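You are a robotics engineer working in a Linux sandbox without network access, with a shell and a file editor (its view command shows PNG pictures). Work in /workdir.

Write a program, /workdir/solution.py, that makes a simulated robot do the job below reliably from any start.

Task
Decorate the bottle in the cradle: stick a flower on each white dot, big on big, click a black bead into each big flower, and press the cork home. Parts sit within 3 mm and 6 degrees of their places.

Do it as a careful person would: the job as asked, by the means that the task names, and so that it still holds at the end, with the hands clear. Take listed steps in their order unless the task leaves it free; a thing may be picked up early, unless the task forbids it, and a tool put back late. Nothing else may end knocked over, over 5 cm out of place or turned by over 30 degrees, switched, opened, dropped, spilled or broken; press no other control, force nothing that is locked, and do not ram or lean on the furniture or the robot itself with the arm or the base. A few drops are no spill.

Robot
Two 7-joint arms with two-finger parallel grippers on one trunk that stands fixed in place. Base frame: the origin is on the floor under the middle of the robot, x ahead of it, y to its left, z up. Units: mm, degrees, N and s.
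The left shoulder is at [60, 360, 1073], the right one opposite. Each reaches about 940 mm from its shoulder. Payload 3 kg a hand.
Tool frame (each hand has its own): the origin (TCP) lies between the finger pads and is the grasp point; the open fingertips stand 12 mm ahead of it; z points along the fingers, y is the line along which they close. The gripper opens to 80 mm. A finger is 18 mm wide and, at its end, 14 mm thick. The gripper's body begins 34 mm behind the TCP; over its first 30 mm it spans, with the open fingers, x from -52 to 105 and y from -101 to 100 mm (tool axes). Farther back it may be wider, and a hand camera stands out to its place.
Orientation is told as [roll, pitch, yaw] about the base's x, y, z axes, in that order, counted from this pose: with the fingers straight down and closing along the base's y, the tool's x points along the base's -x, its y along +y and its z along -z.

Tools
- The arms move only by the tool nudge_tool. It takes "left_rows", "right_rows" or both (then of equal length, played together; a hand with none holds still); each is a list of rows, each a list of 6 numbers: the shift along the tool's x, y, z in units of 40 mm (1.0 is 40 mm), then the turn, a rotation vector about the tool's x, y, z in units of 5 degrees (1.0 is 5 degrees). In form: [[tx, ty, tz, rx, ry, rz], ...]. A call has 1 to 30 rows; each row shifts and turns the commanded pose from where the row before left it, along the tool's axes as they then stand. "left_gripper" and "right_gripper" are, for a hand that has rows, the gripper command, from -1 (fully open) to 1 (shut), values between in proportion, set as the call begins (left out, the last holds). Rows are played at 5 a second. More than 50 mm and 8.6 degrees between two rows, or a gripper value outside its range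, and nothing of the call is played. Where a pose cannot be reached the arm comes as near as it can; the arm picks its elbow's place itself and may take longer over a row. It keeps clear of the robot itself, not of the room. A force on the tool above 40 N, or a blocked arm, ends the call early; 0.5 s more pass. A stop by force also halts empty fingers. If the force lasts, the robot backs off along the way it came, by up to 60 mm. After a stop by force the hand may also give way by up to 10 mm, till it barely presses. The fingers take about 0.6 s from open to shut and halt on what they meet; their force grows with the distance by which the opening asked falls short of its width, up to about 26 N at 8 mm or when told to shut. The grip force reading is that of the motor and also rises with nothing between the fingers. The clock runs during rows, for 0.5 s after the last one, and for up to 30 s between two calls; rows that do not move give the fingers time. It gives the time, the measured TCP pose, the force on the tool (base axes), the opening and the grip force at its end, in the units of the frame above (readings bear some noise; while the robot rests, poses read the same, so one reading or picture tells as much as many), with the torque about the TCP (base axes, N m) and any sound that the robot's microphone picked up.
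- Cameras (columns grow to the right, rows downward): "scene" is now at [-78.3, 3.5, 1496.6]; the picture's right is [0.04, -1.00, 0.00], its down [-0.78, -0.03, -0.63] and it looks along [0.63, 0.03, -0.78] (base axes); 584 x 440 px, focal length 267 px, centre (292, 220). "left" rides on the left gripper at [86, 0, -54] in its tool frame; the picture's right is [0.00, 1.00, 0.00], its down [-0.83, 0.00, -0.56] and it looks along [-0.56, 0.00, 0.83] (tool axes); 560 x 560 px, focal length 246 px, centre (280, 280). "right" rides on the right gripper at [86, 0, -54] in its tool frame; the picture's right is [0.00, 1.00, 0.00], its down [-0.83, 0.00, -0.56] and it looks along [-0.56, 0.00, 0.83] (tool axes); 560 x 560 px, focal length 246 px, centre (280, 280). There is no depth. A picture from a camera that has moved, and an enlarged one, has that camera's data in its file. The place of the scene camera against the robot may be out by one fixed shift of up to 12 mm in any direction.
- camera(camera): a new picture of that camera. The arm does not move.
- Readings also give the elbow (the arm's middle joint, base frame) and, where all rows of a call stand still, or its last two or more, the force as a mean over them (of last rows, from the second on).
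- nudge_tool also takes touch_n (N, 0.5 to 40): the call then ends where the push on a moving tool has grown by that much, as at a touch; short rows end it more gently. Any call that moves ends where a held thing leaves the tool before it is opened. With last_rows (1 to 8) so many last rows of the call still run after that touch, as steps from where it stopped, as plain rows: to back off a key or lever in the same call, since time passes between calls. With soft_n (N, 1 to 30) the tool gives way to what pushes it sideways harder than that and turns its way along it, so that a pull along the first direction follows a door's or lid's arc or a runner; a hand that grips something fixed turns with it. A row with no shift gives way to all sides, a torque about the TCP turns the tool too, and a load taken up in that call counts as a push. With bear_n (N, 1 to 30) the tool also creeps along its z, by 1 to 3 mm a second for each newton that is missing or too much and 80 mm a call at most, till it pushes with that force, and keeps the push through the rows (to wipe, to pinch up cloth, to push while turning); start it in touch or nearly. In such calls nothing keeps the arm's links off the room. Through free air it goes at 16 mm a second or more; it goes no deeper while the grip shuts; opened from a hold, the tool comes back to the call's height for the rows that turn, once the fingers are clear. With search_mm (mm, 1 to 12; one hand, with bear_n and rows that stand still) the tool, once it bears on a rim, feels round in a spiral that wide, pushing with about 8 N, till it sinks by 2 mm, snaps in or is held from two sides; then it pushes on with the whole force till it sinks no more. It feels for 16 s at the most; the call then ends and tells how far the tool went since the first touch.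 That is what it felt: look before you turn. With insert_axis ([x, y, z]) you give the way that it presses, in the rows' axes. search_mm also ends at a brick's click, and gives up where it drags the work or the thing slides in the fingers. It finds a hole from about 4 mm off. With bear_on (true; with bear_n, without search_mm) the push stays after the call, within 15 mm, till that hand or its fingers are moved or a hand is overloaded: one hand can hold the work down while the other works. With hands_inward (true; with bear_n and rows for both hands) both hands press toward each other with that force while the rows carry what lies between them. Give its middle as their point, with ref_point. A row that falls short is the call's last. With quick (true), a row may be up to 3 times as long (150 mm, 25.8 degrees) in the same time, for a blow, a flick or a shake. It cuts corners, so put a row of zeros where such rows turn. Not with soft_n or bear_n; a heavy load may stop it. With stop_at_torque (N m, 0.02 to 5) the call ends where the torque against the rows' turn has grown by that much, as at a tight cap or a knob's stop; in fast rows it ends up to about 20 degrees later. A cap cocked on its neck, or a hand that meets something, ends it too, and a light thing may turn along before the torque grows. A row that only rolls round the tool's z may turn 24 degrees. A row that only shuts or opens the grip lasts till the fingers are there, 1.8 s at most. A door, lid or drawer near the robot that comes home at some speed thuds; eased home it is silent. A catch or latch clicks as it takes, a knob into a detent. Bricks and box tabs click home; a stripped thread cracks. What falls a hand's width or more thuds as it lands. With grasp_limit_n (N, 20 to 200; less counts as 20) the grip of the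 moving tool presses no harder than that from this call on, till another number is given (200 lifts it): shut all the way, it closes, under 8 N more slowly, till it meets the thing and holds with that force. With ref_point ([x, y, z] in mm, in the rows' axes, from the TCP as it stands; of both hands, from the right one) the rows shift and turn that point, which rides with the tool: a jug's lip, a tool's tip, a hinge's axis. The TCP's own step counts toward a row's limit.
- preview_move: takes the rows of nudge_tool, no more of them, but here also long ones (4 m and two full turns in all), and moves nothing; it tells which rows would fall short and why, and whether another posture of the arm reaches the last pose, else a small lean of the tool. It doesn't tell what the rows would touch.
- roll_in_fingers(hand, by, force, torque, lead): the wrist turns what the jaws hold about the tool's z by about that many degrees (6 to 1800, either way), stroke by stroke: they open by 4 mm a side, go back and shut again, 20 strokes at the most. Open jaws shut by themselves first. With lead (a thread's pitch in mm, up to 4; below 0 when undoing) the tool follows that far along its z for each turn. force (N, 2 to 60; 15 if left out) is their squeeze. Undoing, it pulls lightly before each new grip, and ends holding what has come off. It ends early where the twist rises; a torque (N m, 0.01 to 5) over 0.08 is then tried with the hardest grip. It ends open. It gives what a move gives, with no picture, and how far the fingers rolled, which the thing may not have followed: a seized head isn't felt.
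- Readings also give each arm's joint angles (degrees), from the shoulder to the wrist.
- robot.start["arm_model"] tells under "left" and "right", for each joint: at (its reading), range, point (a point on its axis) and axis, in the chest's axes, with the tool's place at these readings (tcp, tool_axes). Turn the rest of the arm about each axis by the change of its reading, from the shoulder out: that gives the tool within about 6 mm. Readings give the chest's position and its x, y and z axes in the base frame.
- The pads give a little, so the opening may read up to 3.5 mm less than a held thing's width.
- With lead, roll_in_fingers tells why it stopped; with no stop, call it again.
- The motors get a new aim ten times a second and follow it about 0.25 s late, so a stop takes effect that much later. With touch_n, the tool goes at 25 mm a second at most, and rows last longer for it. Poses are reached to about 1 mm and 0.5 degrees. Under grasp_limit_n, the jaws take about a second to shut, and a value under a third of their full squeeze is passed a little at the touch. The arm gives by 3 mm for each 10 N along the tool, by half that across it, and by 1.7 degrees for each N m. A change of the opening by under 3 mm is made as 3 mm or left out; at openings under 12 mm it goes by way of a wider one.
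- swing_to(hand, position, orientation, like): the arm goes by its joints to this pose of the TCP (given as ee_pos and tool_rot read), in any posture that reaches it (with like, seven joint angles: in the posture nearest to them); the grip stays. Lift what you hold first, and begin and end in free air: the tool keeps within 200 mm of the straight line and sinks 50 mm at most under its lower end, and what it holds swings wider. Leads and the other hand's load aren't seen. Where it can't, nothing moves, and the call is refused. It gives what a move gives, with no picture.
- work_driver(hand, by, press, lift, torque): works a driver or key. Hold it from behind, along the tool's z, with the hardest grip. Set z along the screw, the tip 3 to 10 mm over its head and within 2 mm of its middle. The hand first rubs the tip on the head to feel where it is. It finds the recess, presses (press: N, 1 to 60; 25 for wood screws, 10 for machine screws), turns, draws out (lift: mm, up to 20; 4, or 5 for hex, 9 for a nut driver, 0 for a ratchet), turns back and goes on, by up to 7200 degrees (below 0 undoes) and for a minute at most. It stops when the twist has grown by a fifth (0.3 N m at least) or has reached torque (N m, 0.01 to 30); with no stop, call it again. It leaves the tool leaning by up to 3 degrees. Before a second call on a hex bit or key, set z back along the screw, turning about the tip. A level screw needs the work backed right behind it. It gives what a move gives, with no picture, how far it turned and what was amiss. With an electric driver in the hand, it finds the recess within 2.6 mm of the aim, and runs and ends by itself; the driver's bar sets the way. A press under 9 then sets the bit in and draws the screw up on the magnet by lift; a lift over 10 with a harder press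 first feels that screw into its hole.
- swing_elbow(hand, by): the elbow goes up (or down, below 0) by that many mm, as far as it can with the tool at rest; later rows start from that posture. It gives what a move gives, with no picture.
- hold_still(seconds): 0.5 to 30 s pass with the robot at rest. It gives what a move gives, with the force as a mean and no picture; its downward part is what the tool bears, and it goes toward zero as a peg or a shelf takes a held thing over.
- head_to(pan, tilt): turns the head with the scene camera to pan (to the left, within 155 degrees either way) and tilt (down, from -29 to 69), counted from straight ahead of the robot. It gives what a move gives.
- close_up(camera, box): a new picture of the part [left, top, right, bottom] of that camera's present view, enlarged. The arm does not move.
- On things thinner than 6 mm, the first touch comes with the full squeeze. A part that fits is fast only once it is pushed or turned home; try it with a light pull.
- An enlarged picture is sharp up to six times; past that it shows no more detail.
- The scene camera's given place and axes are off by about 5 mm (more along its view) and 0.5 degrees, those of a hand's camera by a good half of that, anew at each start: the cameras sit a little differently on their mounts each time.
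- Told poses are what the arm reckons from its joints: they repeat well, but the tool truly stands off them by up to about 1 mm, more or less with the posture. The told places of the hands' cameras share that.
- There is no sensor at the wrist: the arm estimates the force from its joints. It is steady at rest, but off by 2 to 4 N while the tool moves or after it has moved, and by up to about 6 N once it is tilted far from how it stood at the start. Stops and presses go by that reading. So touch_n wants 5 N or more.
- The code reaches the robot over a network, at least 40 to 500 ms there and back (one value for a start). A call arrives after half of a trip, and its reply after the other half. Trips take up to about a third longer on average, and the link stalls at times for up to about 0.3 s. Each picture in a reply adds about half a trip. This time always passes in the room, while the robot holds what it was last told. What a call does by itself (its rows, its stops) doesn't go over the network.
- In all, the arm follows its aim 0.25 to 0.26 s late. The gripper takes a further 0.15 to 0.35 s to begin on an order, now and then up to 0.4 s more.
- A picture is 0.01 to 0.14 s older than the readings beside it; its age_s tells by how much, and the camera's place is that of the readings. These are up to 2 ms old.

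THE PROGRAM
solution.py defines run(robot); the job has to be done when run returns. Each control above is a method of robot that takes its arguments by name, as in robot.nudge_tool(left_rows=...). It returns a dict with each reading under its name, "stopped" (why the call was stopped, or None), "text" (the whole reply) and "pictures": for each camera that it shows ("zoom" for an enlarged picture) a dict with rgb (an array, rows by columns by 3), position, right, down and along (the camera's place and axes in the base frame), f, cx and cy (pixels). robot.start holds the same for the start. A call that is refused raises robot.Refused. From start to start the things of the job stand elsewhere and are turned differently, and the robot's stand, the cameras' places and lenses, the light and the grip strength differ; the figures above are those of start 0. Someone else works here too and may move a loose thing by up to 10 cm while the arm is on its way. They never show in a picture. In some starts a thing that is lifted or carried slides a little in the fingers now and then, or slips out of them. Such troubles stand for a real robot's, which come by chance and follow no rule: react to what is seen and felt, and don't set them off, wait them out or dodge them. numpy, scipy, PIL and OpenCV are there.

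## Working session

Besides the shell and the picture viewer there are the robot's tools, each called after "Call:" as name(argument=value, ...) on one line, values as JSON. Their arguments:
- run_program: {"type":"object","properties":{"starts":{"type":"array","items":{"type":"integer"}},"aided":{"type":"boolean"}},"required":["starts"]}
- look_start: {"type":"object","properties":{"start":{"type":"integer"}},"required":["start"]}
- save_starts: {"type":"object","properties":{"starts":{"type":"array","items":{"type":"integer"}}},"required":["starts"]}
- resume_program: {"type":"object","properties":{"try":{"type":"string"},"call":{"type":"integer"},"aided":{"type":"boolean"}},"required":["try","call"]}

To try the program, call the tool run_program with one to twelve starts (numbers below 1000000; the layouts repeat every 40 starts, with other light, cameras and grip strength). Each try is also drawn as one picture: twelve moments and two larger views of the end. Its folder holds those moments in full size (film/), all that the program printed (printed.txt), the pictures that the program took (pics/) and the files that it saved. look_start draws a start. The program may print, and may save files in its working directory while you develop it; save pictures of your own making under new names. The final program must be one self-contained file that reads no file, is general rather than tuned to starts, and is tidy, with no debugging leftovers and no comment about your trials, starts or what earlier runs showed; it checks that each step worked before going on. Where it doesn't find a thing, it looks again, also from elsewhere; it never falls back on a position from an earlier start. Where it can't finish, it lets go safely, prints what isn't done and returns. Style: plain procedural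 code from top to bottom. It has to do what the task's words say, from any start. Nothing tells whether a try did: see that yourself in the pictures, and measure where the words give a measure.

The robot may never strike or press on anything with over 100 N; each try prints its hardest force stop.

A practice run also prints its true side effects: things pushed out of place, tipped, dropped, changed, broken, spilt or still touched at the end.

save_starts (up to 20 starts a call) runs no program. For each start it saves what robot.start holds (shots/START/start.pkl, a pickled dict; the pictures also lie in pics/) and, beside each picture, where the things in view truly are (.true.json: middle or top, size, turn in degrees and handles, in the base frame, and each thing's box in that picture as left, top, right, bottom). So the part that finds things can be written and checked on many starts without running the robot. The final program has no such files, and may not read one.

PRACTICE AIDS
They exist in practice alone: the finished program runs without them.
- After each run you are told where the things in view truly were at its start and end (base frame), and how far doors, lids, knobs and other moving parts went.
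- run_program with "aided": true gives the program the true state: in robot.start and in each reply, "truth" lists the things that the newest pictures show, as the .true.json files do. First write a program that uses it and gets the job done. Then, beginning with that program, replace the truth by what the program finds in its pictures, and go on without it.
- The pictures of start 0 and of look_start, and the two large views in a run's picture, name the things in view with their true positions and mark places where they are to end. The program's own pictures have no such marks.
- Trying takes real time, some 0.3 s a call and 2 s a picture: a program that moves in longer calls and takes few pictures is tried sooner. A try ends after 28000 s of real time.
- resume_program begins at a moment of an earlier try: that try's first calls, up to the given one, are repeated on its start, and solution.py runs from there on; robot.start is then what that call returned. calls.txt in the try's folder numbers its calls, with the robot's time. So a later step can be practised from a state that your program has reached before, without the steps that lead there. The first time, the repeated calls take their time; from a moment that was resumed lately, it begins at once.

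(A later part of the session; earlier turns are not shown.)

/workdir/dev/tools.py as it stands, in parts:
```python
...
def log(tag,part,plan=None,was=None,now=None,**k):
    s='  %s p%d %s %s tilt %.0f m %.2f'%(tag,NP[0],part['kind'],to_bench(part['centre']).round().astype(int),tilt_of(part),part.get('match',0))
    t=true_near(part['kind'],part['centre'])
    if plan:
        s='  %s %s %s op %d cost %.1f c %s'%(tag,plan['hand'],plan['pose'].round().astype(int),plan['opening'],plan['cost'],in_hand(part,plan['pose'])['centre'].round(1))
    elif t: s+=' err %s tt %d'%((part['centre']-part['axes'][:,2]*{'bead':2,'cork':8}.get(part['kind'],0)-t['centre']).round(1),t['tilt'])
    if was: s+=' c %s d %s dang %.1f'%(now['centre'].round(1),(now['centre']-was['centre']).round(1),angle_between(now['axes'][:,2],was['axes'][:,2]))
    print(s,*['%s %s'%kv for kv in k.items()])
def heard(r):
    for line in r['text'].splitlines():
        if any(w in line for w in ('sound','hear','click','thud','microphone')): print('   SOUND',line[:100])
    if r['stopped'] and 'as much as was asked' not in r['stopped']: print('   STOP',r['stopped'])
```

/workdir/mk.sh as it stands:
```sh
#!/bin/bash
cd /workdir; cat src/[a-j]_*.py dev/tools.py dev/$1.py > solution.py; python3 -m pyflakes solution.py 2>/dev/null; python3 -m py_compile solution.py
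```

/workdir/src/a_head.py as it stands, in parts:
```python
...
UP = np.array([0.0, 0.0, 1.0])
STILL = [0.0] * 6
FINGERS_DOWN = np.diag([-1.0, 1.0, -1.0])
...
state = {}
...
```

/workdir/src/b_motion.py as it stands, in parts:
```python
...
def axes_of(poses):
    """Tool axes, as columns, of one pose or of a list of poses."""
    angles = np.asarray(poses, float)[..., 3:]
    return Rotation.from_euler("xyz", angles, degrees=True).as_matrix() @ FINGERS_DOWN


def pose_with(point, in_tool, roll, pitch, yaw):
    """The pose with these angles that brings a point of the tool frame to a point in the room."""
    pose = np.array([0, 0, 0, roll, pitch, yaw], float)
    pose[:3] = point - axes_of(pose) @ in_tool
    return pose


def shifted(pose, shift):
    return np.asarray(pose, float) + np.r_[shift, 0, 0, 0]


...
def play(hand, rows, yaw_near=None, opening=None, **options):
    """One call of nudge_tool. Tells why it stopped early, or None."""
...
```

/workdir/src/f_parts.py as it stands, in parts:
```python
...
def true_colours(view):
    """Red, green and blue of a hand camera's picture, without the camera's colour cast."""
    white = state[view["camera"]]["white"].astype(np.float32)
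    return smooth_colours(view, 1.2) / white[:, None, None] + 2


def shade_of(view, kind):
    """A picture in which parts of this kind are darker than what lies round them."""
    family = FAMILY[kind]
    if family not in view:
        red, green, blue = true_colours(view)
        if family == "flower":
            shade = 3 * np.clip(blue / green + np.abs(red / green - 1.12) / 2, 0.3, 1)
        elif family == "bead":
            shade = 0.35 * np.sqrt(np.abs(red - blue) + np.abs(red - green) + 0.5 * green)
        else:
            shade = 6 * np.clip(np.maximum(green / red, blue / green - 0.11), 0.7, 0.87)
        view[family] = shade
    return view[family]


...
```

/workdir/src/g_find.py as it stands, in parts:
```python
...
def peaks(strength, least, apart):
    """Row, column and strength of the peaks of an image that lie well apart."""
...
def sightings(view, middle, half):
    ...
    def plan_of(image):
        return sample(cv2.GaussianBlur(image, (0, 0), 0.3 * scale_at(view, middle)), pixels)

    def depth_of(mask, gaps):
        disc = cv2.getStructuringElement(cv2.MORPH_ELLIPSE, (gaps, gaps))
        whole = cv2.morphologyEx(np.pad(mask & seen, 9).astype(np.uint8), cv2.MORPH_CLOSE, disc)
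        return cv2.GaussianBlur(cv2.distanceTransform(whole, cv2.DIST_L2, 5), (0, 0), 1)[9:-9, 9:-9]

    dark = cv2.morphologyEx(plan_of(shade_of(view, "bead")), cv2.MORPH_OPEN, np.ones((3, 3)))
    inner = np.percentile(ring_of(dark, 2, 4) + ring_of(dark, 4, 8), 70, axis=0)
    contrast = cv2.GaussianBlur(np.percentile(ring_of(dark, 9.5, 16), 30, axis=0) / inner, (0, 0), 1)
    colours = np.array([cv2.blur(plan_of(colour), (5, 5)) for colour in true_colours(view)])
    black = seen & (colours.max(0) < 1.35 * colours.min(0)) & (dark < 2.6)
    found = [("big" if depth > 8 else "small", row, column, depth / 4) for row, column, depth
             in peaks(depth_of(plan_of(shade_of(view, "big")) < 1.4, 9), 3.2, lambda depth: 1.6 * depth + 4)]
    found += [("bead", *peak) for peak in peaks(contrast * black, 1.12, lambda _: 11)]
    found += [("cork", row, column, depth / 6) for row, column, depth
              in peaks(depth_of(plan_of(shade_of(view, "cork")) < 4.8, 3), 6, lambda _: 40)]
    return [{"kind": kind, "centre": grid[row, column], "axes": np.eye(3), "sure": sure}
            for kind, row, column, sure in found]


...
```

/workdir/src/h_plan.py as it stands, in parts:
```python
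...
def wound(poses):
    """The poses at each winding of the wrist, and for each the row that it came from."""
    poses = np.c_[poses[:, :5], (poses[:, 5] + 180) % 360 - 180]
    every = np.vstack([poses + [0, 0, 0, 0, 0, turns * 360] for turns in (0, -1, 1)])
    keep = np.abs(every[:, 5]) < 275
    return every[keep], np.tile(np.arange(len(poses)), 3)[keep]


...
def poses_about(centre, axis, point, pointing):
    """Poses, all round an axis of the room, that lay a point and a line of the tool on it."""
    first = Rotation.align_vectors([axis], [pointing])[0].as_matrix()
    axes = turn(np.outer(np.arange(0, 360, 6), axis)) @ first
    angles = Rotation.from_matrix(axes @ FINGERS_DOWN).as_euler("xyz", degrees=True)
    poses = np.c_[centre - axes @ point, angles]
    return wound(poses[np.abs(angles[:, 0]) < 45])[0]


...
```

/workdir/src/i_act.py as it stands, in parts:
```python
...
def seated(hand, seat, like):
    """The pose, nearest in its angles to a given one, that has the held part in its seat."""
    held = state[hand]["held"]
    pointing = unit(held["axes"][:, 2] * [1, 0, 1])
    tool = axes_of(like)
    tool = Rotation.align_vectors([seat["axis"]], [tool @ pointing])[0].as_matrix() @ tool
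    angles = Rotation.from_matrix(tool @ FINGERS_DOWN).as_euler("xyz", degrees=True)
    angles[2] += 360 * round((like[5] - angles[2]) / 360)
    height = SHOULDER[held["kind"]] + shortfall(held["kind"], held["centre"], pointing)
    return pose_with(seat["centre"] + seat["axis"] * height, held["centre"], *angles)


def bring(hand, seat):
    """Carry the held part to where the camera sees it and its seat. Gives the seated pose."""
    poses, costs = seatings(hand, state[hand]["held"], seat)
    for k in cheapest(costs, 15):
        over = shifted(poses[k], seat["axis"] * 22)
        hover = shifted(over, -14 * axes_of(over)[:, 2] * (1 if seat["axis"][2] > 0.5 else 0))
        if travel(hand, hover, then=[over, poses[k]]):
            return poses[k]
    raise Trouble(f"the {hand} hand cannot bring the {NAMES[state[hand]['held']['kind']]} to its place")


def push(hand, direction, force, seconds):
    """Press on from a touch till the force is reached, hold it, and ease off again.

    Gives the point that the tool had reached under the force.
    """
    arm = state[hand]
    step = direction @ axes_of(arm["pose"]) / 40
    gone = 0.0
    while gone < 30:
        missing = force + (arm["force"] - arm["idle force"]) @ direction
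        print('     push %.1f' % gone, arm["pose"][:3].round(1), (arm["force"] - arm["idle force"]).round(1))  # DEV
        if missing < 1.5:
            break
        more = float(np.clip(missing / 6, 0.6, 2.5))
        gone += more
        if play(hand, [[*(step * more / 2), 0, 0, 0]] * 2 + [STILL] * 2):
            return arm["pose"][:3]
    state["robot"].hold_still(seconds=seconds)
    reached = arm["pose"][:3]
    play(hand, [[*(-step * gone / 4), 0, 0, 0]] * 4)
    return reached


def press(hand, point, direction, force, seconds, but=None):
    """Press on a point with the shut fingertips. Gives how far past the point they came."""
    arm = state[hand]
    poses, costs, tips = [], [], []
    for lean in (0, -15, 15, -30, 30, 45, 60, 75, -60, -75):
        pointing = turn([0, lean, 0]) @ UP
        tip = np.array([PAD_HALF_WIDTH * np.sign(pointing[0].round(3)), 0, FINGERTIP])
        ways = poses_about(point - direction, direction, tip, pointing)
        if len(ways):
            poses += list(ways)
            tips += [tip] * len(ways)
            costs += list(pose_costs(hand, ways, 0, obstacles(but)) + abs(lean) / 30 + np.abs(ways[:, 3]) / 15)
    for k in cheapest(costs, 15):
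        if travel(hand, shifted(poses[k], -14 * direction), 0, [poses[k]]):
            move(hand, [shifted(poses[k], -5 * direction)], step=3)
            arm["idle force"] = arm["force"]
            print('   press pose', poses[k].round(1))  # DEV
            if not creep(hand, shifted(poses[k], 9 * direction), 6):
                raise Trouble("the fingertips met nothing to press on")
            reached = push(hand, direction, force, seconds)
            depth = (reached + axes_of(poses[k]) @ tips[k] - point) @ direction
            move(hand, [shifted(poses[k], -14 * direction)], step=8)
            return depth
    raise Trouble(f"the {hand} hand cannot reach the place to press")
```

View /tmp/a.png

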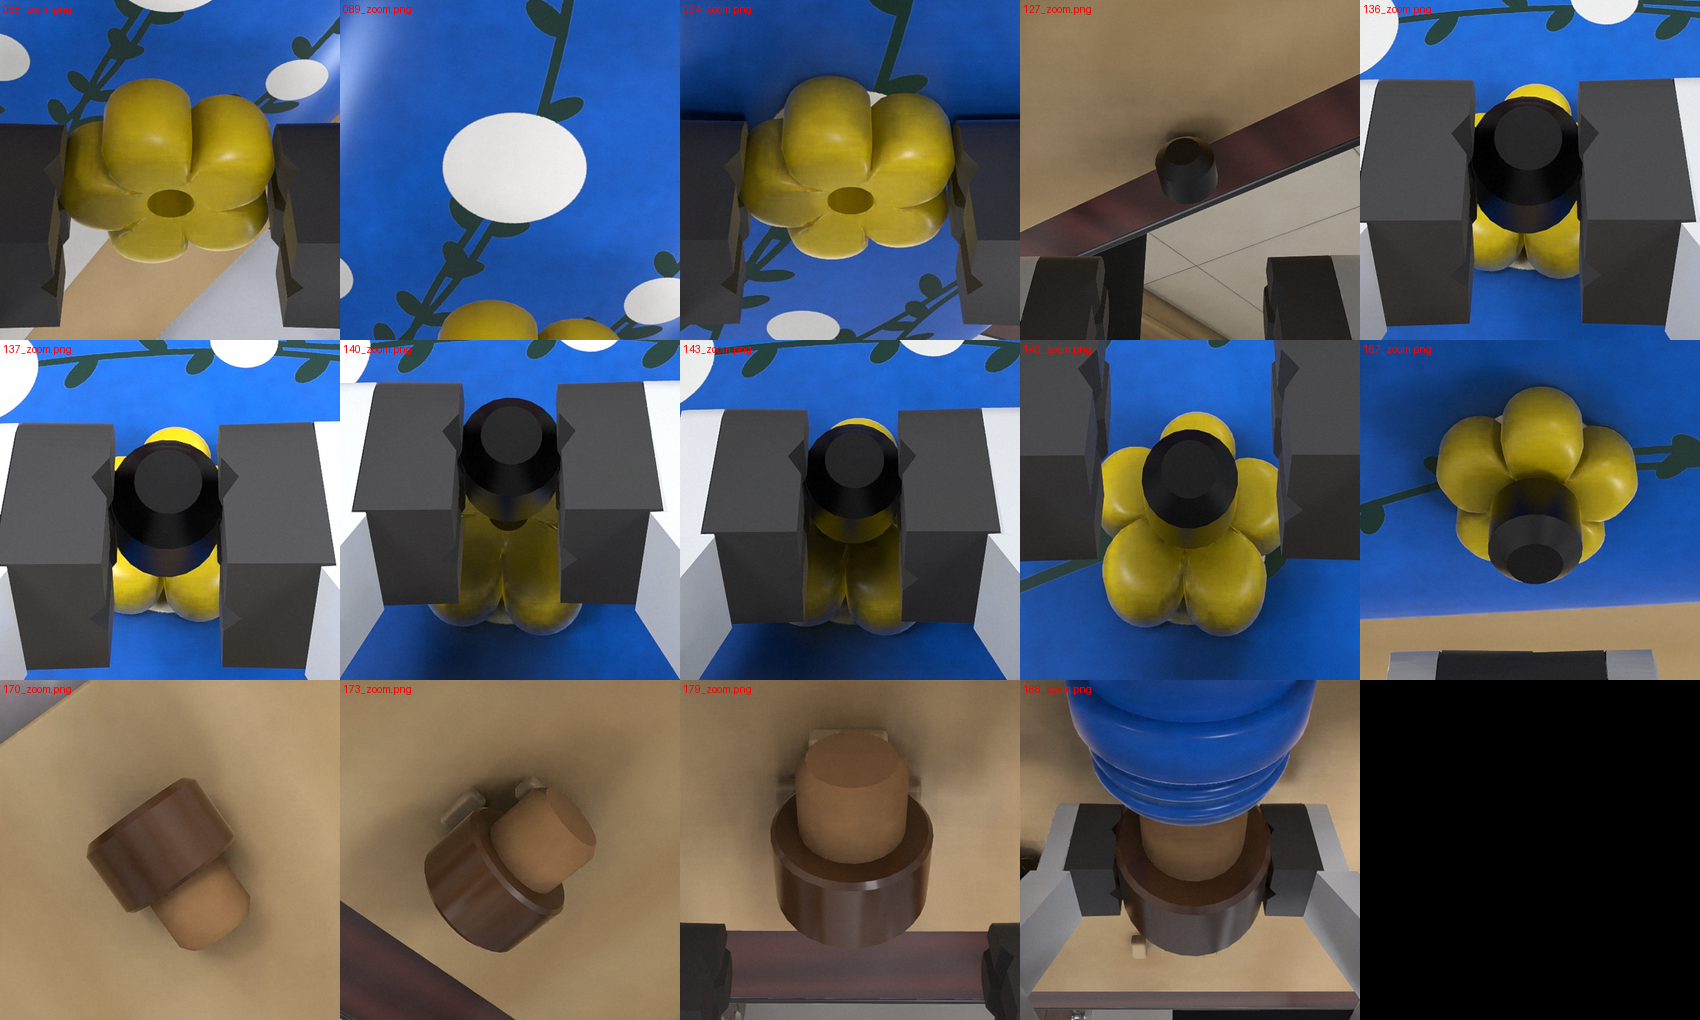

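```bash
cd /workdir; python3 - <<'EOF'
p='src/f_parts.py'; s=open(p).read()
s=s.replace("shade = 6 * np.clip(np.maximum(green / red, blue / green - 0.11), 0.7, 0.87)","shade = 5 * np.clip(green / red, 0.72, 0.86) + 0.8 * np.log(green)")
open(p,'w').write(s)
p='src/g_find.py'; s=open(p).read()
s=s.replace('''    colours = np.array([cv2.blur(plan_of(colour), (5, 5)) for colour in true_colours(view)])
    black = seen & (colours.max(0) < 1.35 * colours.min(0)) & (dark < 2.6)
''','''    red, green, blue = colours = np.array([cv2.blur(plan_of(c), (4, 4)) for c in true_colours(view)])
    black = seen & (colours.max(0) < 1.35 * colours.min(0)) & (dark < 2.6)
    brown = (green < 0.8 * red) & (blue < 0.9 * green)
''')
s=s.replace('''peaks(depth_of(plan_of(shade_of(view, "cork")) < 4.8, 3), 6,''','''peaks(depth_of(brown, 3), 6,''')
open(p,'w').write(s)
p='src/i_act.py'; s=open(p).read()
s=s.replace('''        hover = shifted(over, -14 * axes_of(over)[:, 2] * (1 if seat["axis"][2] > 0.5 else 0))
''','''        aside = np.cross(axes_of(over)[:, 1], UP) * (22 + 0.4 * max(0, over[4] - 30))
        hover = shifted(over, aside if seat["axis"][2] > 0.5 else 25 * seat["axis"] + 6 * UP)
''')
a=s.index('def push('); b=s.index('def press(')
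s=s[:a]+'''def push(hand, direction, force, seconds):
    """Press on from a touch till the force is reached, hold it, and ease off again.

    The hand gives way to side forces. Gives the point that the tool reached under the force.
    """
    arm = state[hand]
    axes, gone = axes_of(arm["pose"]), np.zeros(3)
    for _ in range(20):
        felt = arm["force"] - arm["idle force"]
        missing = force + felt @ direction
        print('     push %.1f' % (gone @ direction), arm["pose"][:3].round(1), felt.round(1), state.get('snap'))  # DEV
        if missing < 1.5:
            break
        sideways = felt - direction * (felt @ direction)
        step = direction * np.clip(missing / 4, 0.8, 3) + np.clip(sideways / 12, -0.6, 0.6)
        gone += step
        if play(hand, [[*(step @ axes / 80), 0, 0, 0]] * 2 + [STILL] * 2):
            return arm["pose"][:3]
    state["robot"].hold_still(seconds=seconds)
    reached = arm["pose"][:3]
    play(hand, [[*(-gone @ axes / 160), 0, 0, 0]] * 4)
    return reached


'''+s[b:]
open(p,'w').write(s)
p='src/h_plan.py'; s=open(p).read()
s=s.replace('''    angles = Rotation.from_matrix(axes @ FINGERS_DOWN).as_euler("xyz", degrees=True)
    poses = np.c_[centre - axes @ point, angles]
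    return wound(poses[np.abs(angles[:, 0]) < 45])[0]''','''    poses = np.c_[centre - axes @ point, angles_of(axes)]
    return wound(poses[(np.abs(poses[:, 3]) < 45) & (np.abs(poses[:, 4]) < 83)])[0]''')
open(p,'w').write(s)
p='src/i_act.py'; s=open(p).read()
s=s.replace('''    angles = Rotation.from_matrix(tool @ FINGERS_DOWN).as_euler("xyz", degrees=True)
''','''    angles = angles_of(tool)
''')
open(p,'w').write(s)
p='src/b_motion.py'; s=open(p).read()
s=s.replace('''def pose_with(''','''def angles_of(axes):
    """Roll, pitch and yaw of tool axes."""
    turned = axes @ FINGERS_DOWN
    return np.degrees(np.stack([np.arctan2(turned[..., 2, 1], turned[..., 2, 2]),
                                -np.arcsin(turned[..., 2, 0].clip(-1, 1)),
                                np.arctan2(turned[..., 1, 0], turned[..., 0, 0])], -1))


def pose_with(''')
open(p,'w').write(s)
s=open('dev/tools.py').read()
s=s.replace("if any(w in line for w in ('sound','hear','click','thud','microphone')): print('   SOUND',line[:100])","if line.startswith('heard'): print('   SOUND',line[:100],r.get('heard'))")
open('dev/tools.py','w').write(s)
EOF
./mk.sh ex8; python3 t13.py | tail -9; grep -n "" runs/016_start0/calls.txt | tail -12
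```

```text
013_start31 cork cork 90 tilt 91.8 match 0.74 [-0.2 -0.4 -1.6] [ 2.7 -5.5 -0.3] 0.3s
013_start31 small not sighted [1, 0]
013_start31 bead bead 90 tilt 91.1 match 0.83 [-0.5 -0.5 -2. ] [ 1.  -0.5  2.9] 0.2s
013_start4 big not sighted [1, 0]
013_start4 small small 180 tilt 174.1 match 0.65 [ 0.2 -0.6  0.8] [0.6 1.2 1.4] 0.5s
014_start13 bead bead 103 tilt 97.6 match 0.76 [-0.2 -0.2  0.5] [ 1.3 -0.3  0.8] 0.2s
014_start13 small small 0 tilt 5.2 match 0.73 [0.3 0.7 0.6] [ 0.2  0.1 -1.4] 0.5s
014_start15 bead bead 180 tilt 175.5 match 0.74 [ 0.3  1.1 -6.8] [ 0.8 -0.6  7. ] 0.2s
014_start24 bead not sighted [1, 0]
146:146 241.7 s nudge_tool
147:147 242.1 s preview_move
148:148 247.5 s nudge_tool
149:149 247.8 s close_up
150:150 249.4 s nudge_tool
151:151 251.2 s nudge_tool
152:152 253.4 s nudge_tool
153:153 255.6 s nudge_tool
154:154 257.4 s nudge_tool
155:155 257.8 s preview_move
156:156 259.8 s nudge_tool
157:157 260.1 s close_up
```

Call:
run_program(starts=[0], aided=true)

```text
start 0: the program ran to its end; ended at 313 s after 189 calls; force stops 0; side effects: none; picture: runs/017_start0/film.png
truly, at the start (base frame, mm): big resin flower middle [434.0, 65.0, 773.0], turned -110.0 degrees; big resin flower middle [834.0, -210.0, 764.0], turned -100.0 degrees; big resin flower middle [586.0, -82.0, 773.0], turned 13.0 degrees; small resin flower middle [520.0, 219.0, 773.0], turned -60.0 degrees; small resin flower middle [628.0, -184.0, 773.0], turned 162.0 degrees; small resin flower middle [747.0, -103.0, 775.0], turned 62.0 degrees; centre bead middle [475.0, 232.0, 775.0], turned -119.0 degrees; centre bead middle [486.0, -60.0, 775.0], turned 107.0 degrees; bottle cork middle [408.0, 234.0, 785.0], turned -134.0 degrees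; fan vanes middle [715.0, 474.0, 959.0], turned to 0.0 degrees (shut 0.0, open 180.0); stem-painted bottle middle [560.0, 76.0, 791.0], turned 45.0 degrees; test card middle [537.0, 340.0, 760.0], turned -40.0 degrees; flower project board middle [559.0, 36.0, 776.0], turned -45.0 degrees; banding wheel plate middle [785.0, 304.0, 809.0], turned to -0.0 degrees (shut 0.0, open 180.0); money plant middle [860.0, 74.0, 842.0], turned -45.0 degrees; banding wheel middle [785.0, 304.0, 777.0], turned -45.0 degrees
truly, at the end (base frame, mm): big resin flower middle [472.0, 31.0, 773.0], turned -111.0 degrees; big resin flower middle [834.0, -211.0, 764.0], turned -100.0 degrees; big resin flower middle [618.0, 10.0, 817.0], turned 41.0 degrees; small resin flower middle [558.0, 185.0, 773.0], turned -61.0 degrees; small resin flower middle [661.0, -220.0, 773.0], turned 161.0 degrees; small resin flower middle [780.0, -140.0, 775.0], turned 61.0 degrees; centre bead middle [515.0, 198.0, 775.0], turned 59.0 degrees; centre bead middle [618.0, 10.0, 825.0], turned -150.0 degrees; bottle cork middle [529.0, 113.0, 791.0], turned -136.0 degrees; test card middle [537.0, 340.0, 760.0], turned -40.0 degrees; stem-painted bottle middle [602.0, 37.0, 791.0], turned 44.0 degrees; flower project board middle [598.0, -4.0, 776.0], turned -46.0 degrees; banding wheel plate middle [785.0, 304.0, 809.0], turned to -0.0 degrees (shut 0.0, open 180.0); rubber stamp middle [396.0, 679.0, 856.0], turned -35.0 degrees; banding wheel middle [785.0, 304.0, 777.0], turned -45.0 degrees; fan speed dial middle [721.0, 464.0, 807.0], turned to 0.0 degrees (shut 0.0, open 120.0)
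truly, parts that move: fan vanes turns from 0 (shut) to 180 (open) degrees: 0 at the start, 0 to 0 on the way, 0 at the end; banding wheel plate turns from 0 (shut) to 180 (open) degrees: -0 at the start, -0 to -0 on the way, -0 at the end; ink pad lid turns from 0 (shut) to 150 (open) degrees: -0 at the start, -0 to -0 on the way, -0 at the end; fan speed dial turns from 0 (shut) to 120 (open) degrees: 0 at the start, 0 to 0 on the way, 0 at the end
-1.6] [-1.3  0.7  1.8]
   TRUE bead [0.1 1.  4.3] tilt 1 yaw -147.0
   TRUE bead [0.1 1.  4.3] tilt 0 yaw -147.0
   press pose [ 576.2   48.3  847.6    0.    -0.  -138. ]
     push 0.0 [576.   48.5 846.5] [-0.2 -0.6  2.1] None
     push 3.0 [576.4  48.3 846.3] [-1.9  0.5  8. ] None
     push 6.0 [576.4  48.2 846.1] [-2.   1.6 13.8] None
   SOUND heard: snap snap
     push 9.0 [576.1  48.3 845.1] [-3.2  1.3 16.9] None
     push 12.0 [576.3  48.1 845. ] [-4.6  2.3 23.4] None
     push 13.7 [576.5  47.9 844.9] [-5.2  2.6 25.4] None
     push 14.8 [576.6  47.8 844.9] [-3.7  2.8 27.1] None
     push 15.6 [576.6  47.8 844.9] [-3.7  1.3 28.7] None
   pressed -1.3
   TRUE bead [0.8 1.7 3.3] tilt 0 yaw -149.0
CORK
  fit p33 cork [-226    5   -6] tilt 90 m 0.76 err [-0.3 -0.2  0.2] tt 90
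  plan right [403 239 787   0   0 135] op 37 cost 3.9 c [0. 0. 2.]
  hover p34 cork [-226    5   -6] tilt 90 m 0.79 err [-0.3 -0.1  0.5] tt 90
   at grip [-0.1  0.1  0.2  0.2  0.   0.2]
  held p35 cork [-159    0    6] tilt 90 m 0.82 err [-0.1  0.8  1. ] tt 90 c [-0.4 -0.3  2.2] d [-0.6 -0.3  0.1] dang 0.6
   in False [-0.8 -0.2  0. ] [-3.3 -0.3 -0.8]
   TRUE cork [-2.6 -0.  -0. ] tilt 90 yaw -138.0
   TRUE cork [-4. -0. -0.] tilt 90 yaw -133.0
   press pose [462.  173.7 793.2  -2.1  45.  133.6]
     push 0.0 [462.8 172.5 793.5] [ 0.1  1.5 -0.9] None
     push 3.0 [463.2 172.5 794.1] [-2.2  3.9  0.1] None
     push 6.0 [463.7 171.9 794.1] [-4.7  6.2  0.1] None
     push 9.0 [466.2 169.8 794.4] [-5.3  5.6 -0.2] None
     push 12.0 [469.3 166.8 793.9] [-4.   5.4 -0.6] None
     push 15.0 [471.7 164.7 793.5] [-4.   5.7 -1.2] None
     push 18.0 [473.6 161.8 793.6] [-3.7  4.9 -1.4] None
     push 21.0 [475.3 160.7 793.5] [-5.5  5.5 -1.4] None
     push 24.0 [478.  158.5 793.7] [-6.2  6.2 -0.6] None
     push 27.0 [480.5 156.2 793.6] [-4.1  4.7 -1. ] None
     push 30.0 [481.5 154.6 793.4] [-4.9  6.6 -1.1] None
     push 33.0 [484.2 152.1 793.1] [-4.4  5.7 -0.5] None
     push 36.0 [485.  150.7 793.2] [-5.2  6.6 -0.9] None
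     push 39.0 [487.6 148.4 793.2] [-4.4  5.4 -0.4] None
     push 42.0 [489.9 146.2 793.1] [-4.3  6.  -0.2] None
     push 45.0 [493.3 143.4 792.6] [-4.5  4.7 -1.4] None
     push 48.0 [494.3 141.5 792.5] [-5.8  5.3 -1.9] None
     push 51.0 [496.9 139.7 792.1] [-5.8  3.8 -1.6] None
     push 54.0 [499.  137.  792.7] [-4.3  3.5 -0.8] None
     push 57.0 [501.2 134.5 792.2] [-3.9  3.1 -1.5] None
   pressed 56.7
   TRUE cork [54.   4.2 -0. ] tilt 90 yaw -136.0
real 349
```

```bash
cd /workdir; grep -v "^     push" $(ls -d runs/* | tail -1)/printed.txt | sed -n '/BEAD/,/CORK/p' | cut -c1-220
```

```text
BEAD
  fit p24 bead [  45 -147  -15] tilt 91 m 0.91 err [-0.1 -0.3  0.6] tt 90
  plan left [ 495  -59  783    0  -10 -171] op 19 cost 4.9 c [-5.4  0.   9.1]
  hover p25 bead [  44 -148  -16] tilt 90 m 0.81 err [-0.8 -0.3  0.2] tt 90
   at grip [ 0.3 -0.3  0.5  0.   0.2  0.1]
  held p26 bead [ 29 -50  58] tilt 1 m 0.52 err [-0.9 -0.9  0.4] tt 1 c [-4.5  0.   8.4] d [ 1.   0.  -1.2] dang 9.0
  hole p27 big [31 -8 26] tilt 1 m 0.64 err [-0.2 -0.2  0.2] tt 0 off [-0.59 -0.47  4.5 ] r 2.82 seen 1.0
   over [-0.1  0.3  7.5  0.9 -0.1  0.8] [ 571.   43.  833.   -0.   81. -138.] short 1.8188560731343622
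   in True [ 0.4 -0.   2.6 -1.6  0.2 -1.6] [-1.3  0.7  1.8]
   TRUE bead [0.1 1.  4.3] tilt 1 yaw -147.0
   TRUE bead [0.1 1.  4.3] tilt 0 yaw -147.0
   press pose [ 576.2   48.3  847.6    0.    -0.  -138. ]
   SOUND heard: snap snap
   pressed -1.3
   TRUE bead [0.8 1.7 3.3] tilt 0 yaw -149.0
CORK
```

```bash
cd /workdir; ls; wc -l src/*.py dev/*.py; cat src/a_head.py src/b_motion.py
```

```text
__pycache__
dev
lib.py
mk.sh
mont.py
pics
runs
shots
solution.py
src
start0
sv.py
t1.py
t10.py
t11.py
t12.py
t13.py
t14.py
t15.py
t2.py
t3.py
t4.py
t5.py
t6.py
t7.py
t8.py
t9.py
tab.py
   60 src/a_head.py
  309 src/b_motion.py
  125 src/c_vision.py
   80 src/d_shapes.py
  152 src/e_bottle.py
  101 src/f_parts.py
  207 src/g_find.py
  163 src/h_plan.py
  184 src/i_act.py
  112 src/j_job.py
   36 dev/base.py
   31 dev/ex1.py
   18 dev/ex2.py
   22 dev/ex3.py
   31 dev/ex4.py
   37 dev/ex5.py
   16 dev/ex6.py
   56 dev/ex7.py
    9 dev/ex8.py
    8 dev/h5.py
   28 dev/tools.py
 1785 total
"""Decorate the bottle in the cradle: flowers on the dots, beads in the big flowers, cork home.

Units are mm, degrees, N and s. A tool pose is [x, y, z, roll, pitch, yaw] in the base frame,
with the yaw counted on past half a turn, as the wrist winds up. The bench frame has its origin
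in the middle of the bottle, u from the neck to the bottom, v to the back of the table, z up.
"""
import cv2
import numpy as np
from scipy.optimize import least_squares
from scipy.spatial.transform import Rotation

HANDS = ("left", "right")
UP = np.array([0.0, 0.0, 1.0])
STILL = [0.0] * 6
FINGERS_DOWN = np.diag([-1.0, 1.0, -1.0])
SHOULDERS = {"left": np.array([60, 360, 1073]), "right": np.array([60, -360, 1073])}
PARKED = {"left": [330, 480, 1130, 0, 0, 0], "right": [330, -480, 1130, 0, 0, 0]}

# The hand, in the tool frame.
CAMERA_PLACE = np.array([86.0, 0.0, -54.0])
CAMERA_SIGHT = np.array([-0.562, 0.0, 0.827])
PAD_NOTCHES = np.array([[8.75, 0.0, 3.4], [0.0, 0.0, -5.35]])
PAD_HALF_WIDTH = 9.0
FINGERTIP = 12.0

# The work, in the bench frame. An obstacle is a column: u from, u to, v from, v to, how far
# it reaches out beyond that, and its top.
BOTTLE_TOP = 22.0
BOARD_TOP = -22.0
TABLE_TOP = -31.0
MOUTH = -101.5
TABLE = [-2000, 2000, -2000, 2000, 0, TABLE_TOP]
BOARD = [-272, 328, -150, 90, 0, BOARD_TOP]
SHEET = [155, 305, -105, 45, 0, BOARD_TOP + 1.5]
RACK = [-242, -112, -120, -90, 0, -14]
BOTTLE = [[-25, 73, -22, 22, 30, 15], [-25, 75, -22, 22, 24, BOTTLE_TOP], [MOUTH, -55, -19, 19, 0, 19]]
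CRADLE = [[-18, 82, -65, 65, 0, -6], [103, 118, -40, 40, 0, 2]]
GROUND = [TABLE, BOARD, SHEET, RACK] + BOTTLE + CRADLE
CORK_REST = [-236, -203, -16, 25, 0, -17]
CLUTTER = [[100, 460, 140, 900, 0, 135], [-400, 900, 225, 900, 0, 45], [-345, -95, 285, 900, 0, 280],
           [570, 900, 90, 900, 0, 100], [-900, -380, 120, 900, 0, 230]]
FIXTURES = GROUND + [CORK_REST] + CLUTTER
WORK_AREA = [[-310, 530, -178, 130, 0, 0], [-310, 100, 130, 190, 0, 0]]

FAMILY = {"big": "flower", "small": "flower", "bead": "bead", "cork": "cork"}
NAMES = {"big": "big flower", "small": "small flower", "bead": "bead", "cork": "cork"}
# How far below its origin a part bears on its seat, and how far short of it the grip may leave it.
SHOULDER = {"big": 4.5, "small": 4.5, "bead": 3.9, "cork": 9.5}
MAY_STOP_SHORT = {"big": 0.1, "small": 0.1, "bead": 3.2, "cork": 6.0}
# Half the length and half the width of the patch where a pad touches a part.
CONTACT = {"big": (3.3, 5), "small": (3.3, 3.2), "bead": (3.3, 1.5), "cork": (7, 4)}
SURE = 1.3

state = {}


class Trouble(Exception):
    """A step did not work out."""


# ---------------------------------------------------------------- geometry

def unit(vector):
    return vector / np.linalg.norm(vector, axis=-1, keepdims=True)


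def turn(rotation_vector):
    """Rotation matrix of a rotation vector in degrees."""
    return Rotation.from_rotvec(rotation_vector, degrees=True).as_matrix()


def angle_between(a, b):
    return np.degrees(np.arccos(np.clip(unit(a) @ unit(b), -1, 1)))


def cheapest(costs, count):
    """The places of the lowest costs, leaving out the infinite ones."""
    return [k for k in np.argsort(costs)[:count] if np.isfinite(costs[k])]


def axes_of(poses):
    """Tool axes, as columns, of one pose or of a list of poses."""
    angles = np.asarray(poses, float)[..., 3:]
    return Rotation.from_euler("xyz", angles, degrees=True).as_matrix() @ FINGERS_DOWN


def angles_of(axes):
    """Roll, pitch and yaw of tool axes."""
    turned = axes @ FINGERS_DOWN
    return np.degrees(np.stack([np.arctan2(turned[..., 2, 1], turned[..., 2, 2]),
                                -np.arcsin(turned[..., 2, 0].clip(-1, 1)),
                                np.arctan2(turned[..., 1, 0], turned[..., 0, 0])], -1))


def pose_with(point, in_tool, roll, pitch, yaw):
    """The pose with these angles that brings a point of the tool frame to a point in the room."""
    pose = np.array([0, 0, 0, roll, pitch, yaw], float)
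    pose[:3] = point - axes_of(pose) @ in_tool
    return pose


def shifted(pose, shift):
    return np.asarray(pose, float) + np.r_[shift, 0, 0, 0]


def to_bench(points):
    return (points - state["bench"]["centre"]) @ state["bench"]["axes"]


def from_bench(points):
    return np.asarray(points, float) @ state["bench"]["axes"].T + state["bench"]["centre"]


def path_through(poses, step, swing):
    """Poses along straight legs, at most `step` mm and `swing` degrees apart."""
    path = [np.asarray(poses[0], float)]
    for goal in poses[1:]:
        leg = goal - path[-1]
        count = np.ceil(max(np.linalg.norm(leg[:3]) / step, np.linalg.norm(leg[3:]) / swing))
        path += list(np.linspace(path[-1], goal, int(count) + 1)[1:])


# ---------------------------------------------------------------- reach and clearance

def arm_chain(hand, joints):
    """Joint points, joint axes, TCP and tool axes for rows of joint angles."""
    start = state["robot"].start
    model = start["arm_model"][hand]
    axes = np.tile(np.array(start["chest axes"]).T, (len(joints), 1, 1))
    origin = np.tile(start["chest position"], (len(joints), 1))
    points, lines = [], []
    for k, (point, axis) in enumerate(zip(model["point"], model["axis"])):
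        points.append(axes @ point + origin)
        lines.append(axes @ axis)
        axes = axes @ turn(np.outer(joints[:, k] - model["at"][k], axis))
        origin = points[-1] - axes @ point
    tool_axes = Rotation.from_matrix(np.array(model["tool_axes"]).T).as_matrix()
    return np.stack(points, 1), np.stack(lines, 1), axes @ model["tcp"] + origin, axes @ tool_axes


def strain(hand, poses):
    """How awkward each pose is for the arm: near 0 when easy, infinite when out of reach."""
    start = state["robot"].start
    model = start["arm_model"][hand]
    low, high = np.array(model["range"]).T
    low[3] = 38
    middle, half = (low + high) / 2, (high - low) / 2
    first = np.r_[start[hand + "_ee_pos"], start[hand + "_tool_rot"]]
    joints = np.tile(model["at"], (len(poses), 1))
    for share in np.r_[np.linspace(0.05, 1, 20), np.ones(12)]:
        aim = first + share * (poses - first)
        points, lines, tcp, axes = arm_chain(hand, joints)
        twist = Rotation.from_matrix(axes_of(aim) @ axes.transpose(0, 2, 1)).as_rotvec()
        error = np.c_[(aim[:, :3] - tcp) / 300, twist]
        slopes = np.concatenate([np.cross(lines, tcp[:, None] - points) / 300, lines], 2)
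        inverse = slopes @ np.linalg.inv(slopes.transpose(0, 2, 1) @ slopes + 1e-3 * np.eye(6))
        relax = -0.25 * ((joints - middle) / half) ** 9
        error_left = error - np.einsum("njk,nj->nk", slopes, relax)
        change = np.degrees(relax + np.einsum("njk,nk->nj", inverse, error_left))
        joints = np.clip(joints + np.clip(change, -25, 25), low, high)
    slack = np.minimum(joints - low, high - joints).min(1)
    wrist = to_bench(points[:, 4])[:, None]
    fine = (np.abs(error).max(1) < 0.01) & (slack > 6) & (gap_to(wrist, FIXTURES)[:, 0] > 70)
    return np.where(fine, 12 / slack.clip(1), np.inf)


def block(xs, ys, zs, radius):
    """Balls (x, y, z, radius) on a grid."""
    return np.stack(np.meshgrid(xs, ys, zs, [radius]), -1).reshape(-1, 4)


def fingertips(opening):
    """The ends of the fingers as balls without a radius, in the tool frame."""
    across = np.outer([-1, 1], opening / 2 + np.array([0, 7, 14])).ravel()
    return block(np.linspace(-1, 1, 5) * PAD_HALF_WIDTH, across, [FINGERTIP, 4, -4], 0)


def hand_balls(opening):
    """The hand as balls in the tool frame."""
    roots = np.outer([-1, 1], opening / 2 + np.array([8, 21])).ravel()
    across = np.linspace(-96, 96, 17)
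    return np.vstack([
        fingertips(opening),
        block([-6, 6], roots, [-20, -29], 8),
        block([-13, 0, 13], across, [-41], 11),
        block([-22, 22], across, [-56, -74, -92], 14),
        block([-47, -35], [-14, 0, 14], [-53, -69, -85], 13),
        block([95], [0], [-68], 26),
        block([50, 70], [0], [-80], 19),
        block([0], [0], [-135, -175, -215], 60),
        block([50], [50], [-135], 38)])


def gap_beside(points, column):
    """Level distance from points of the bench frame to a column, below 0 within it."""
    u0, u1, v0, v1, beyond, _ = column
    u = np.maximum(u0 - points[..., 0], points[..., 0] - u1)
    v = np.maximum(v0 - points[..., 1], points[..., 1] - v1)
    return np.hypot(u.clip(0), v.clip(0)) + np.maximum(u, v).clip(max=0) - beyond


def gap_to(points, columns):
    """Distance from points of the bench frame to the nearest column, below 0 inside one."""
    nearest = np.full(points.shape[:-1], np.inf)
    for column in columns:
        beside, above = gap_beside(points, column), points[..., 2] - column[5]
        gap = np.hypot(beside.clip(0), above.clip(0)) + np.maximum(beside, above).clip(max=0)
        nearest = np.minimum(nearest, gap)
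    return nearest


def ground_under(points, columns, margin=0):
    """The highest top of the columns that lie under points of the bench frame."""
    return np.max([np.where(gap_beside(points, column) <= margin, column[5], -np.inf)
                   for column in columns], 0)


def carried(poses, points):
    """Points of the tool frame in the room, for each pose."""
    poses = np.asarray(poses)
    return points @ np.swapaxes(axes_of(poses), -1, -2) + poses[..., None, :3]


def clearance(poses, opening, columns):
    """The least gap between the hand and the columns, for each pose."""
    balls = hand_balls(opening)
    return (gap_to(to_bench(carried(poses, balls[:, :3])), columns) - balls[:, 3]).min(1)


def obstacles(but=None):
    """The fixtures and a round column for every known part, but for the one named."""
    columns = list(FIXTURES)
    for part in state["loose"] + state["placed"]:
        if part is not but and part["sure"] > SURE:
            points = to_bench(points_of(part))
            u, v, _ = (points.min(0) + points.max(0)) / 2
            columns.append([u, u, v, v, np.hypot(*(points[:, :2] - [u, v]).T).max(), points[:, 2].max()])
    return columns


# ---------------------------------------------------------------- moving

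def note(reply, hand=None, yaw_near=0.0):
    """Keep the readings of a reply."""
    for side in HANDS:
        arm = state[side]
        pose = np.r_[reply[side + "_ee_pos"], reply[side + "_tool_rot"]]
        near = yaw_near if side == hand else arm["pose"][5]
        pose[5] += 360 * round((near - pose[5]) / 360)
        arm["pose"] = pose
        arm["opening"] = reply[side + "_opening"]
        arm["force"] = np.array(reply[side + "_wrist_force"])


def rows_along(path):
    axes = axes_of(path)
    shifts = np.einsum("nji,nj->ni", axes[:-1], np.diff(path[:, :3], axis=0))
    turns = Rotation.from_matrix(axes[:-1].transpose(0, 2, 1) @ axes[1:]).as_rotvec(degrees=True)
    return np.c_[shifts / 40, turns / 5].tolist()


def play(hand, rows, yaw_near=None, opening=None, **options):
    """One call of nudge_tool. Tells why it stopped early, or None."""
    if opening is not None:
        options[hand + "_gripper"] = float(np.clip(1 - opening / 40, -1, 1))
    reply = state["robot"].nudge_tool(**{hand + "_rows": rows}, **options)
    note(reply, hand, state[hand]["pose"][5] if yaw_near is None else yaw_near)
    heard(reply)  # DEV
    return reply["stopped"]


def go(hand, poses, step=40, **options):
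    """Move through the poses along straight legs. Tells why it stopped early, or None."""
    path = path_through([state[hand]["pose"]] + list(poses), step, 8)
    for first in range(0, len(path) - 1, 28):
        piece = path[first:first + 29]
        piece[0] = state[hand]["pose"] if first == 0 else piece[0]
        rest = [STILL] * 2 if first + 29 >= len(path) else []
        stopped = play(hand, rows_along(piece) + rest, piece[:, 5].mean(), **options)
        if stopped:
            return stopped
    return None


def set_opening(hand, opening):
    play(hand, [STILL] * 4, opening=opening)


def in_reach(hand, poses):
    """Ask the robot whether it can follow these legs from where it stands."""
    path = path_through([state[hand]["pose"]] + list(poses), 150, 25)
    if len(path) > 31:
        path = path_through([state[hand]["pose"]] + list(poses), 400, 60)
    try:
        reply = state["robot"].preview_move(**{hand + "_rows": rows_along(path)})
    except state["robot"].Refused:
        return False
    return "every row is in reach" in reply["text"]


def route(hand, goal, opening, drawn_in):
    """Legs to a pose, as low over the obstacles as is safe, or None.

    On the way the hand is drawn in toward its shoulder by so many mm, where it turns freely.
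    """
    start, columns = state[hand]["pose"], obstacles()
    ends = clearance(np.array([start, goal]), opening, columns).min()
    for level in (-100, 20, 55, 80, 110, 150, 210, 280):
        legs = [shifted(pose, UP * max(0, from_bench(UP * level)[2] - pose[2]))
                for pose in (start, goal)]
        if drawn_in:
            legs[1:1] = [shifted(pose, drawn_in * unit((SHOULDERS[hand] - pose[:3]) * [1, 1, 0]))
                         for pose in legs]
        if clearance(path_through(legs, 12, 6), opening, columns).min() > 14:
            whole = path_through([start] + legs + [goal], 12, 6)
            if clearance(whole, opening, columns).min() > min(ends, 3) - 1:
                return legs + [goal]
    return None


def move(hand, poses, **options):
    """Move through the poses, where nothing should stop the hand."""
    stopped = go(hand, poses, **options)
    if stopped:
        raise Trouble(f"the {hand} arm was stopped: {stopped}")


def travel(hand, goal, opening=None, then=()):
    """Go to a pose over the obstacles, if it and the poses after it can be reached."""
    arm = state[hand]
    for drawn_in in (0, 90, 200, -100):
        legs = route(hand, goal, max(arm["opening"], opening or 0), drawn_in)
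        if legs and in_reach(hand, legs + list(then)):
            move(hand, legs, opening=opening)
            if np.abs(goal - arm["pose"]).max() > 1.5:
                move(hand, [goal])
            return np.abs(goal - arm["pose"]).max() < 3
    return False


def effort(hand, poses):
    """A cost for the way from where the hand stands to each pose."""
    change = poses - state[hand]["pose"]
    return np.linalg.norm(change[:, :3], axis=1) / 600 + np.linalg.norm(change[:, 3:], axis=1) / 200


def park(hand):
    """Take the hand up and back to its own side, out of the other one's way."""
    goal = np.array(PARKED[hand], float)
    for _ in range(3):
        pose = state[hand]["pose"]
        if np.abs(goal - pose).max() < 10:
            return
        raised = shifted(pose, UP * np.clip(980 - pose[2], 0, 120))
        inward = np.r_[450, pose[1], max(raised[2], 1050), 0, 0, pose[5] / 2]
        ways = [[raised, inward, goal], [raised, goal], [inward, goal], [goal]]
        way = next((way for way in ways if in_reach(hand, way)), ways[0])
        go(hand, way)
    if np.abs(goal - state[hand]["pose"]).max() > 10:
        raise Trouble(f"the {hand} arm did not get out of the way")


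def make_room_for(hand):
    """Park the other hand, and go by this one's own measure of the bench."""
    park(HANDS[1 - HANDS.index(hand)])
    state["bench"] = state[hand].get("bench", state["bench"])
```

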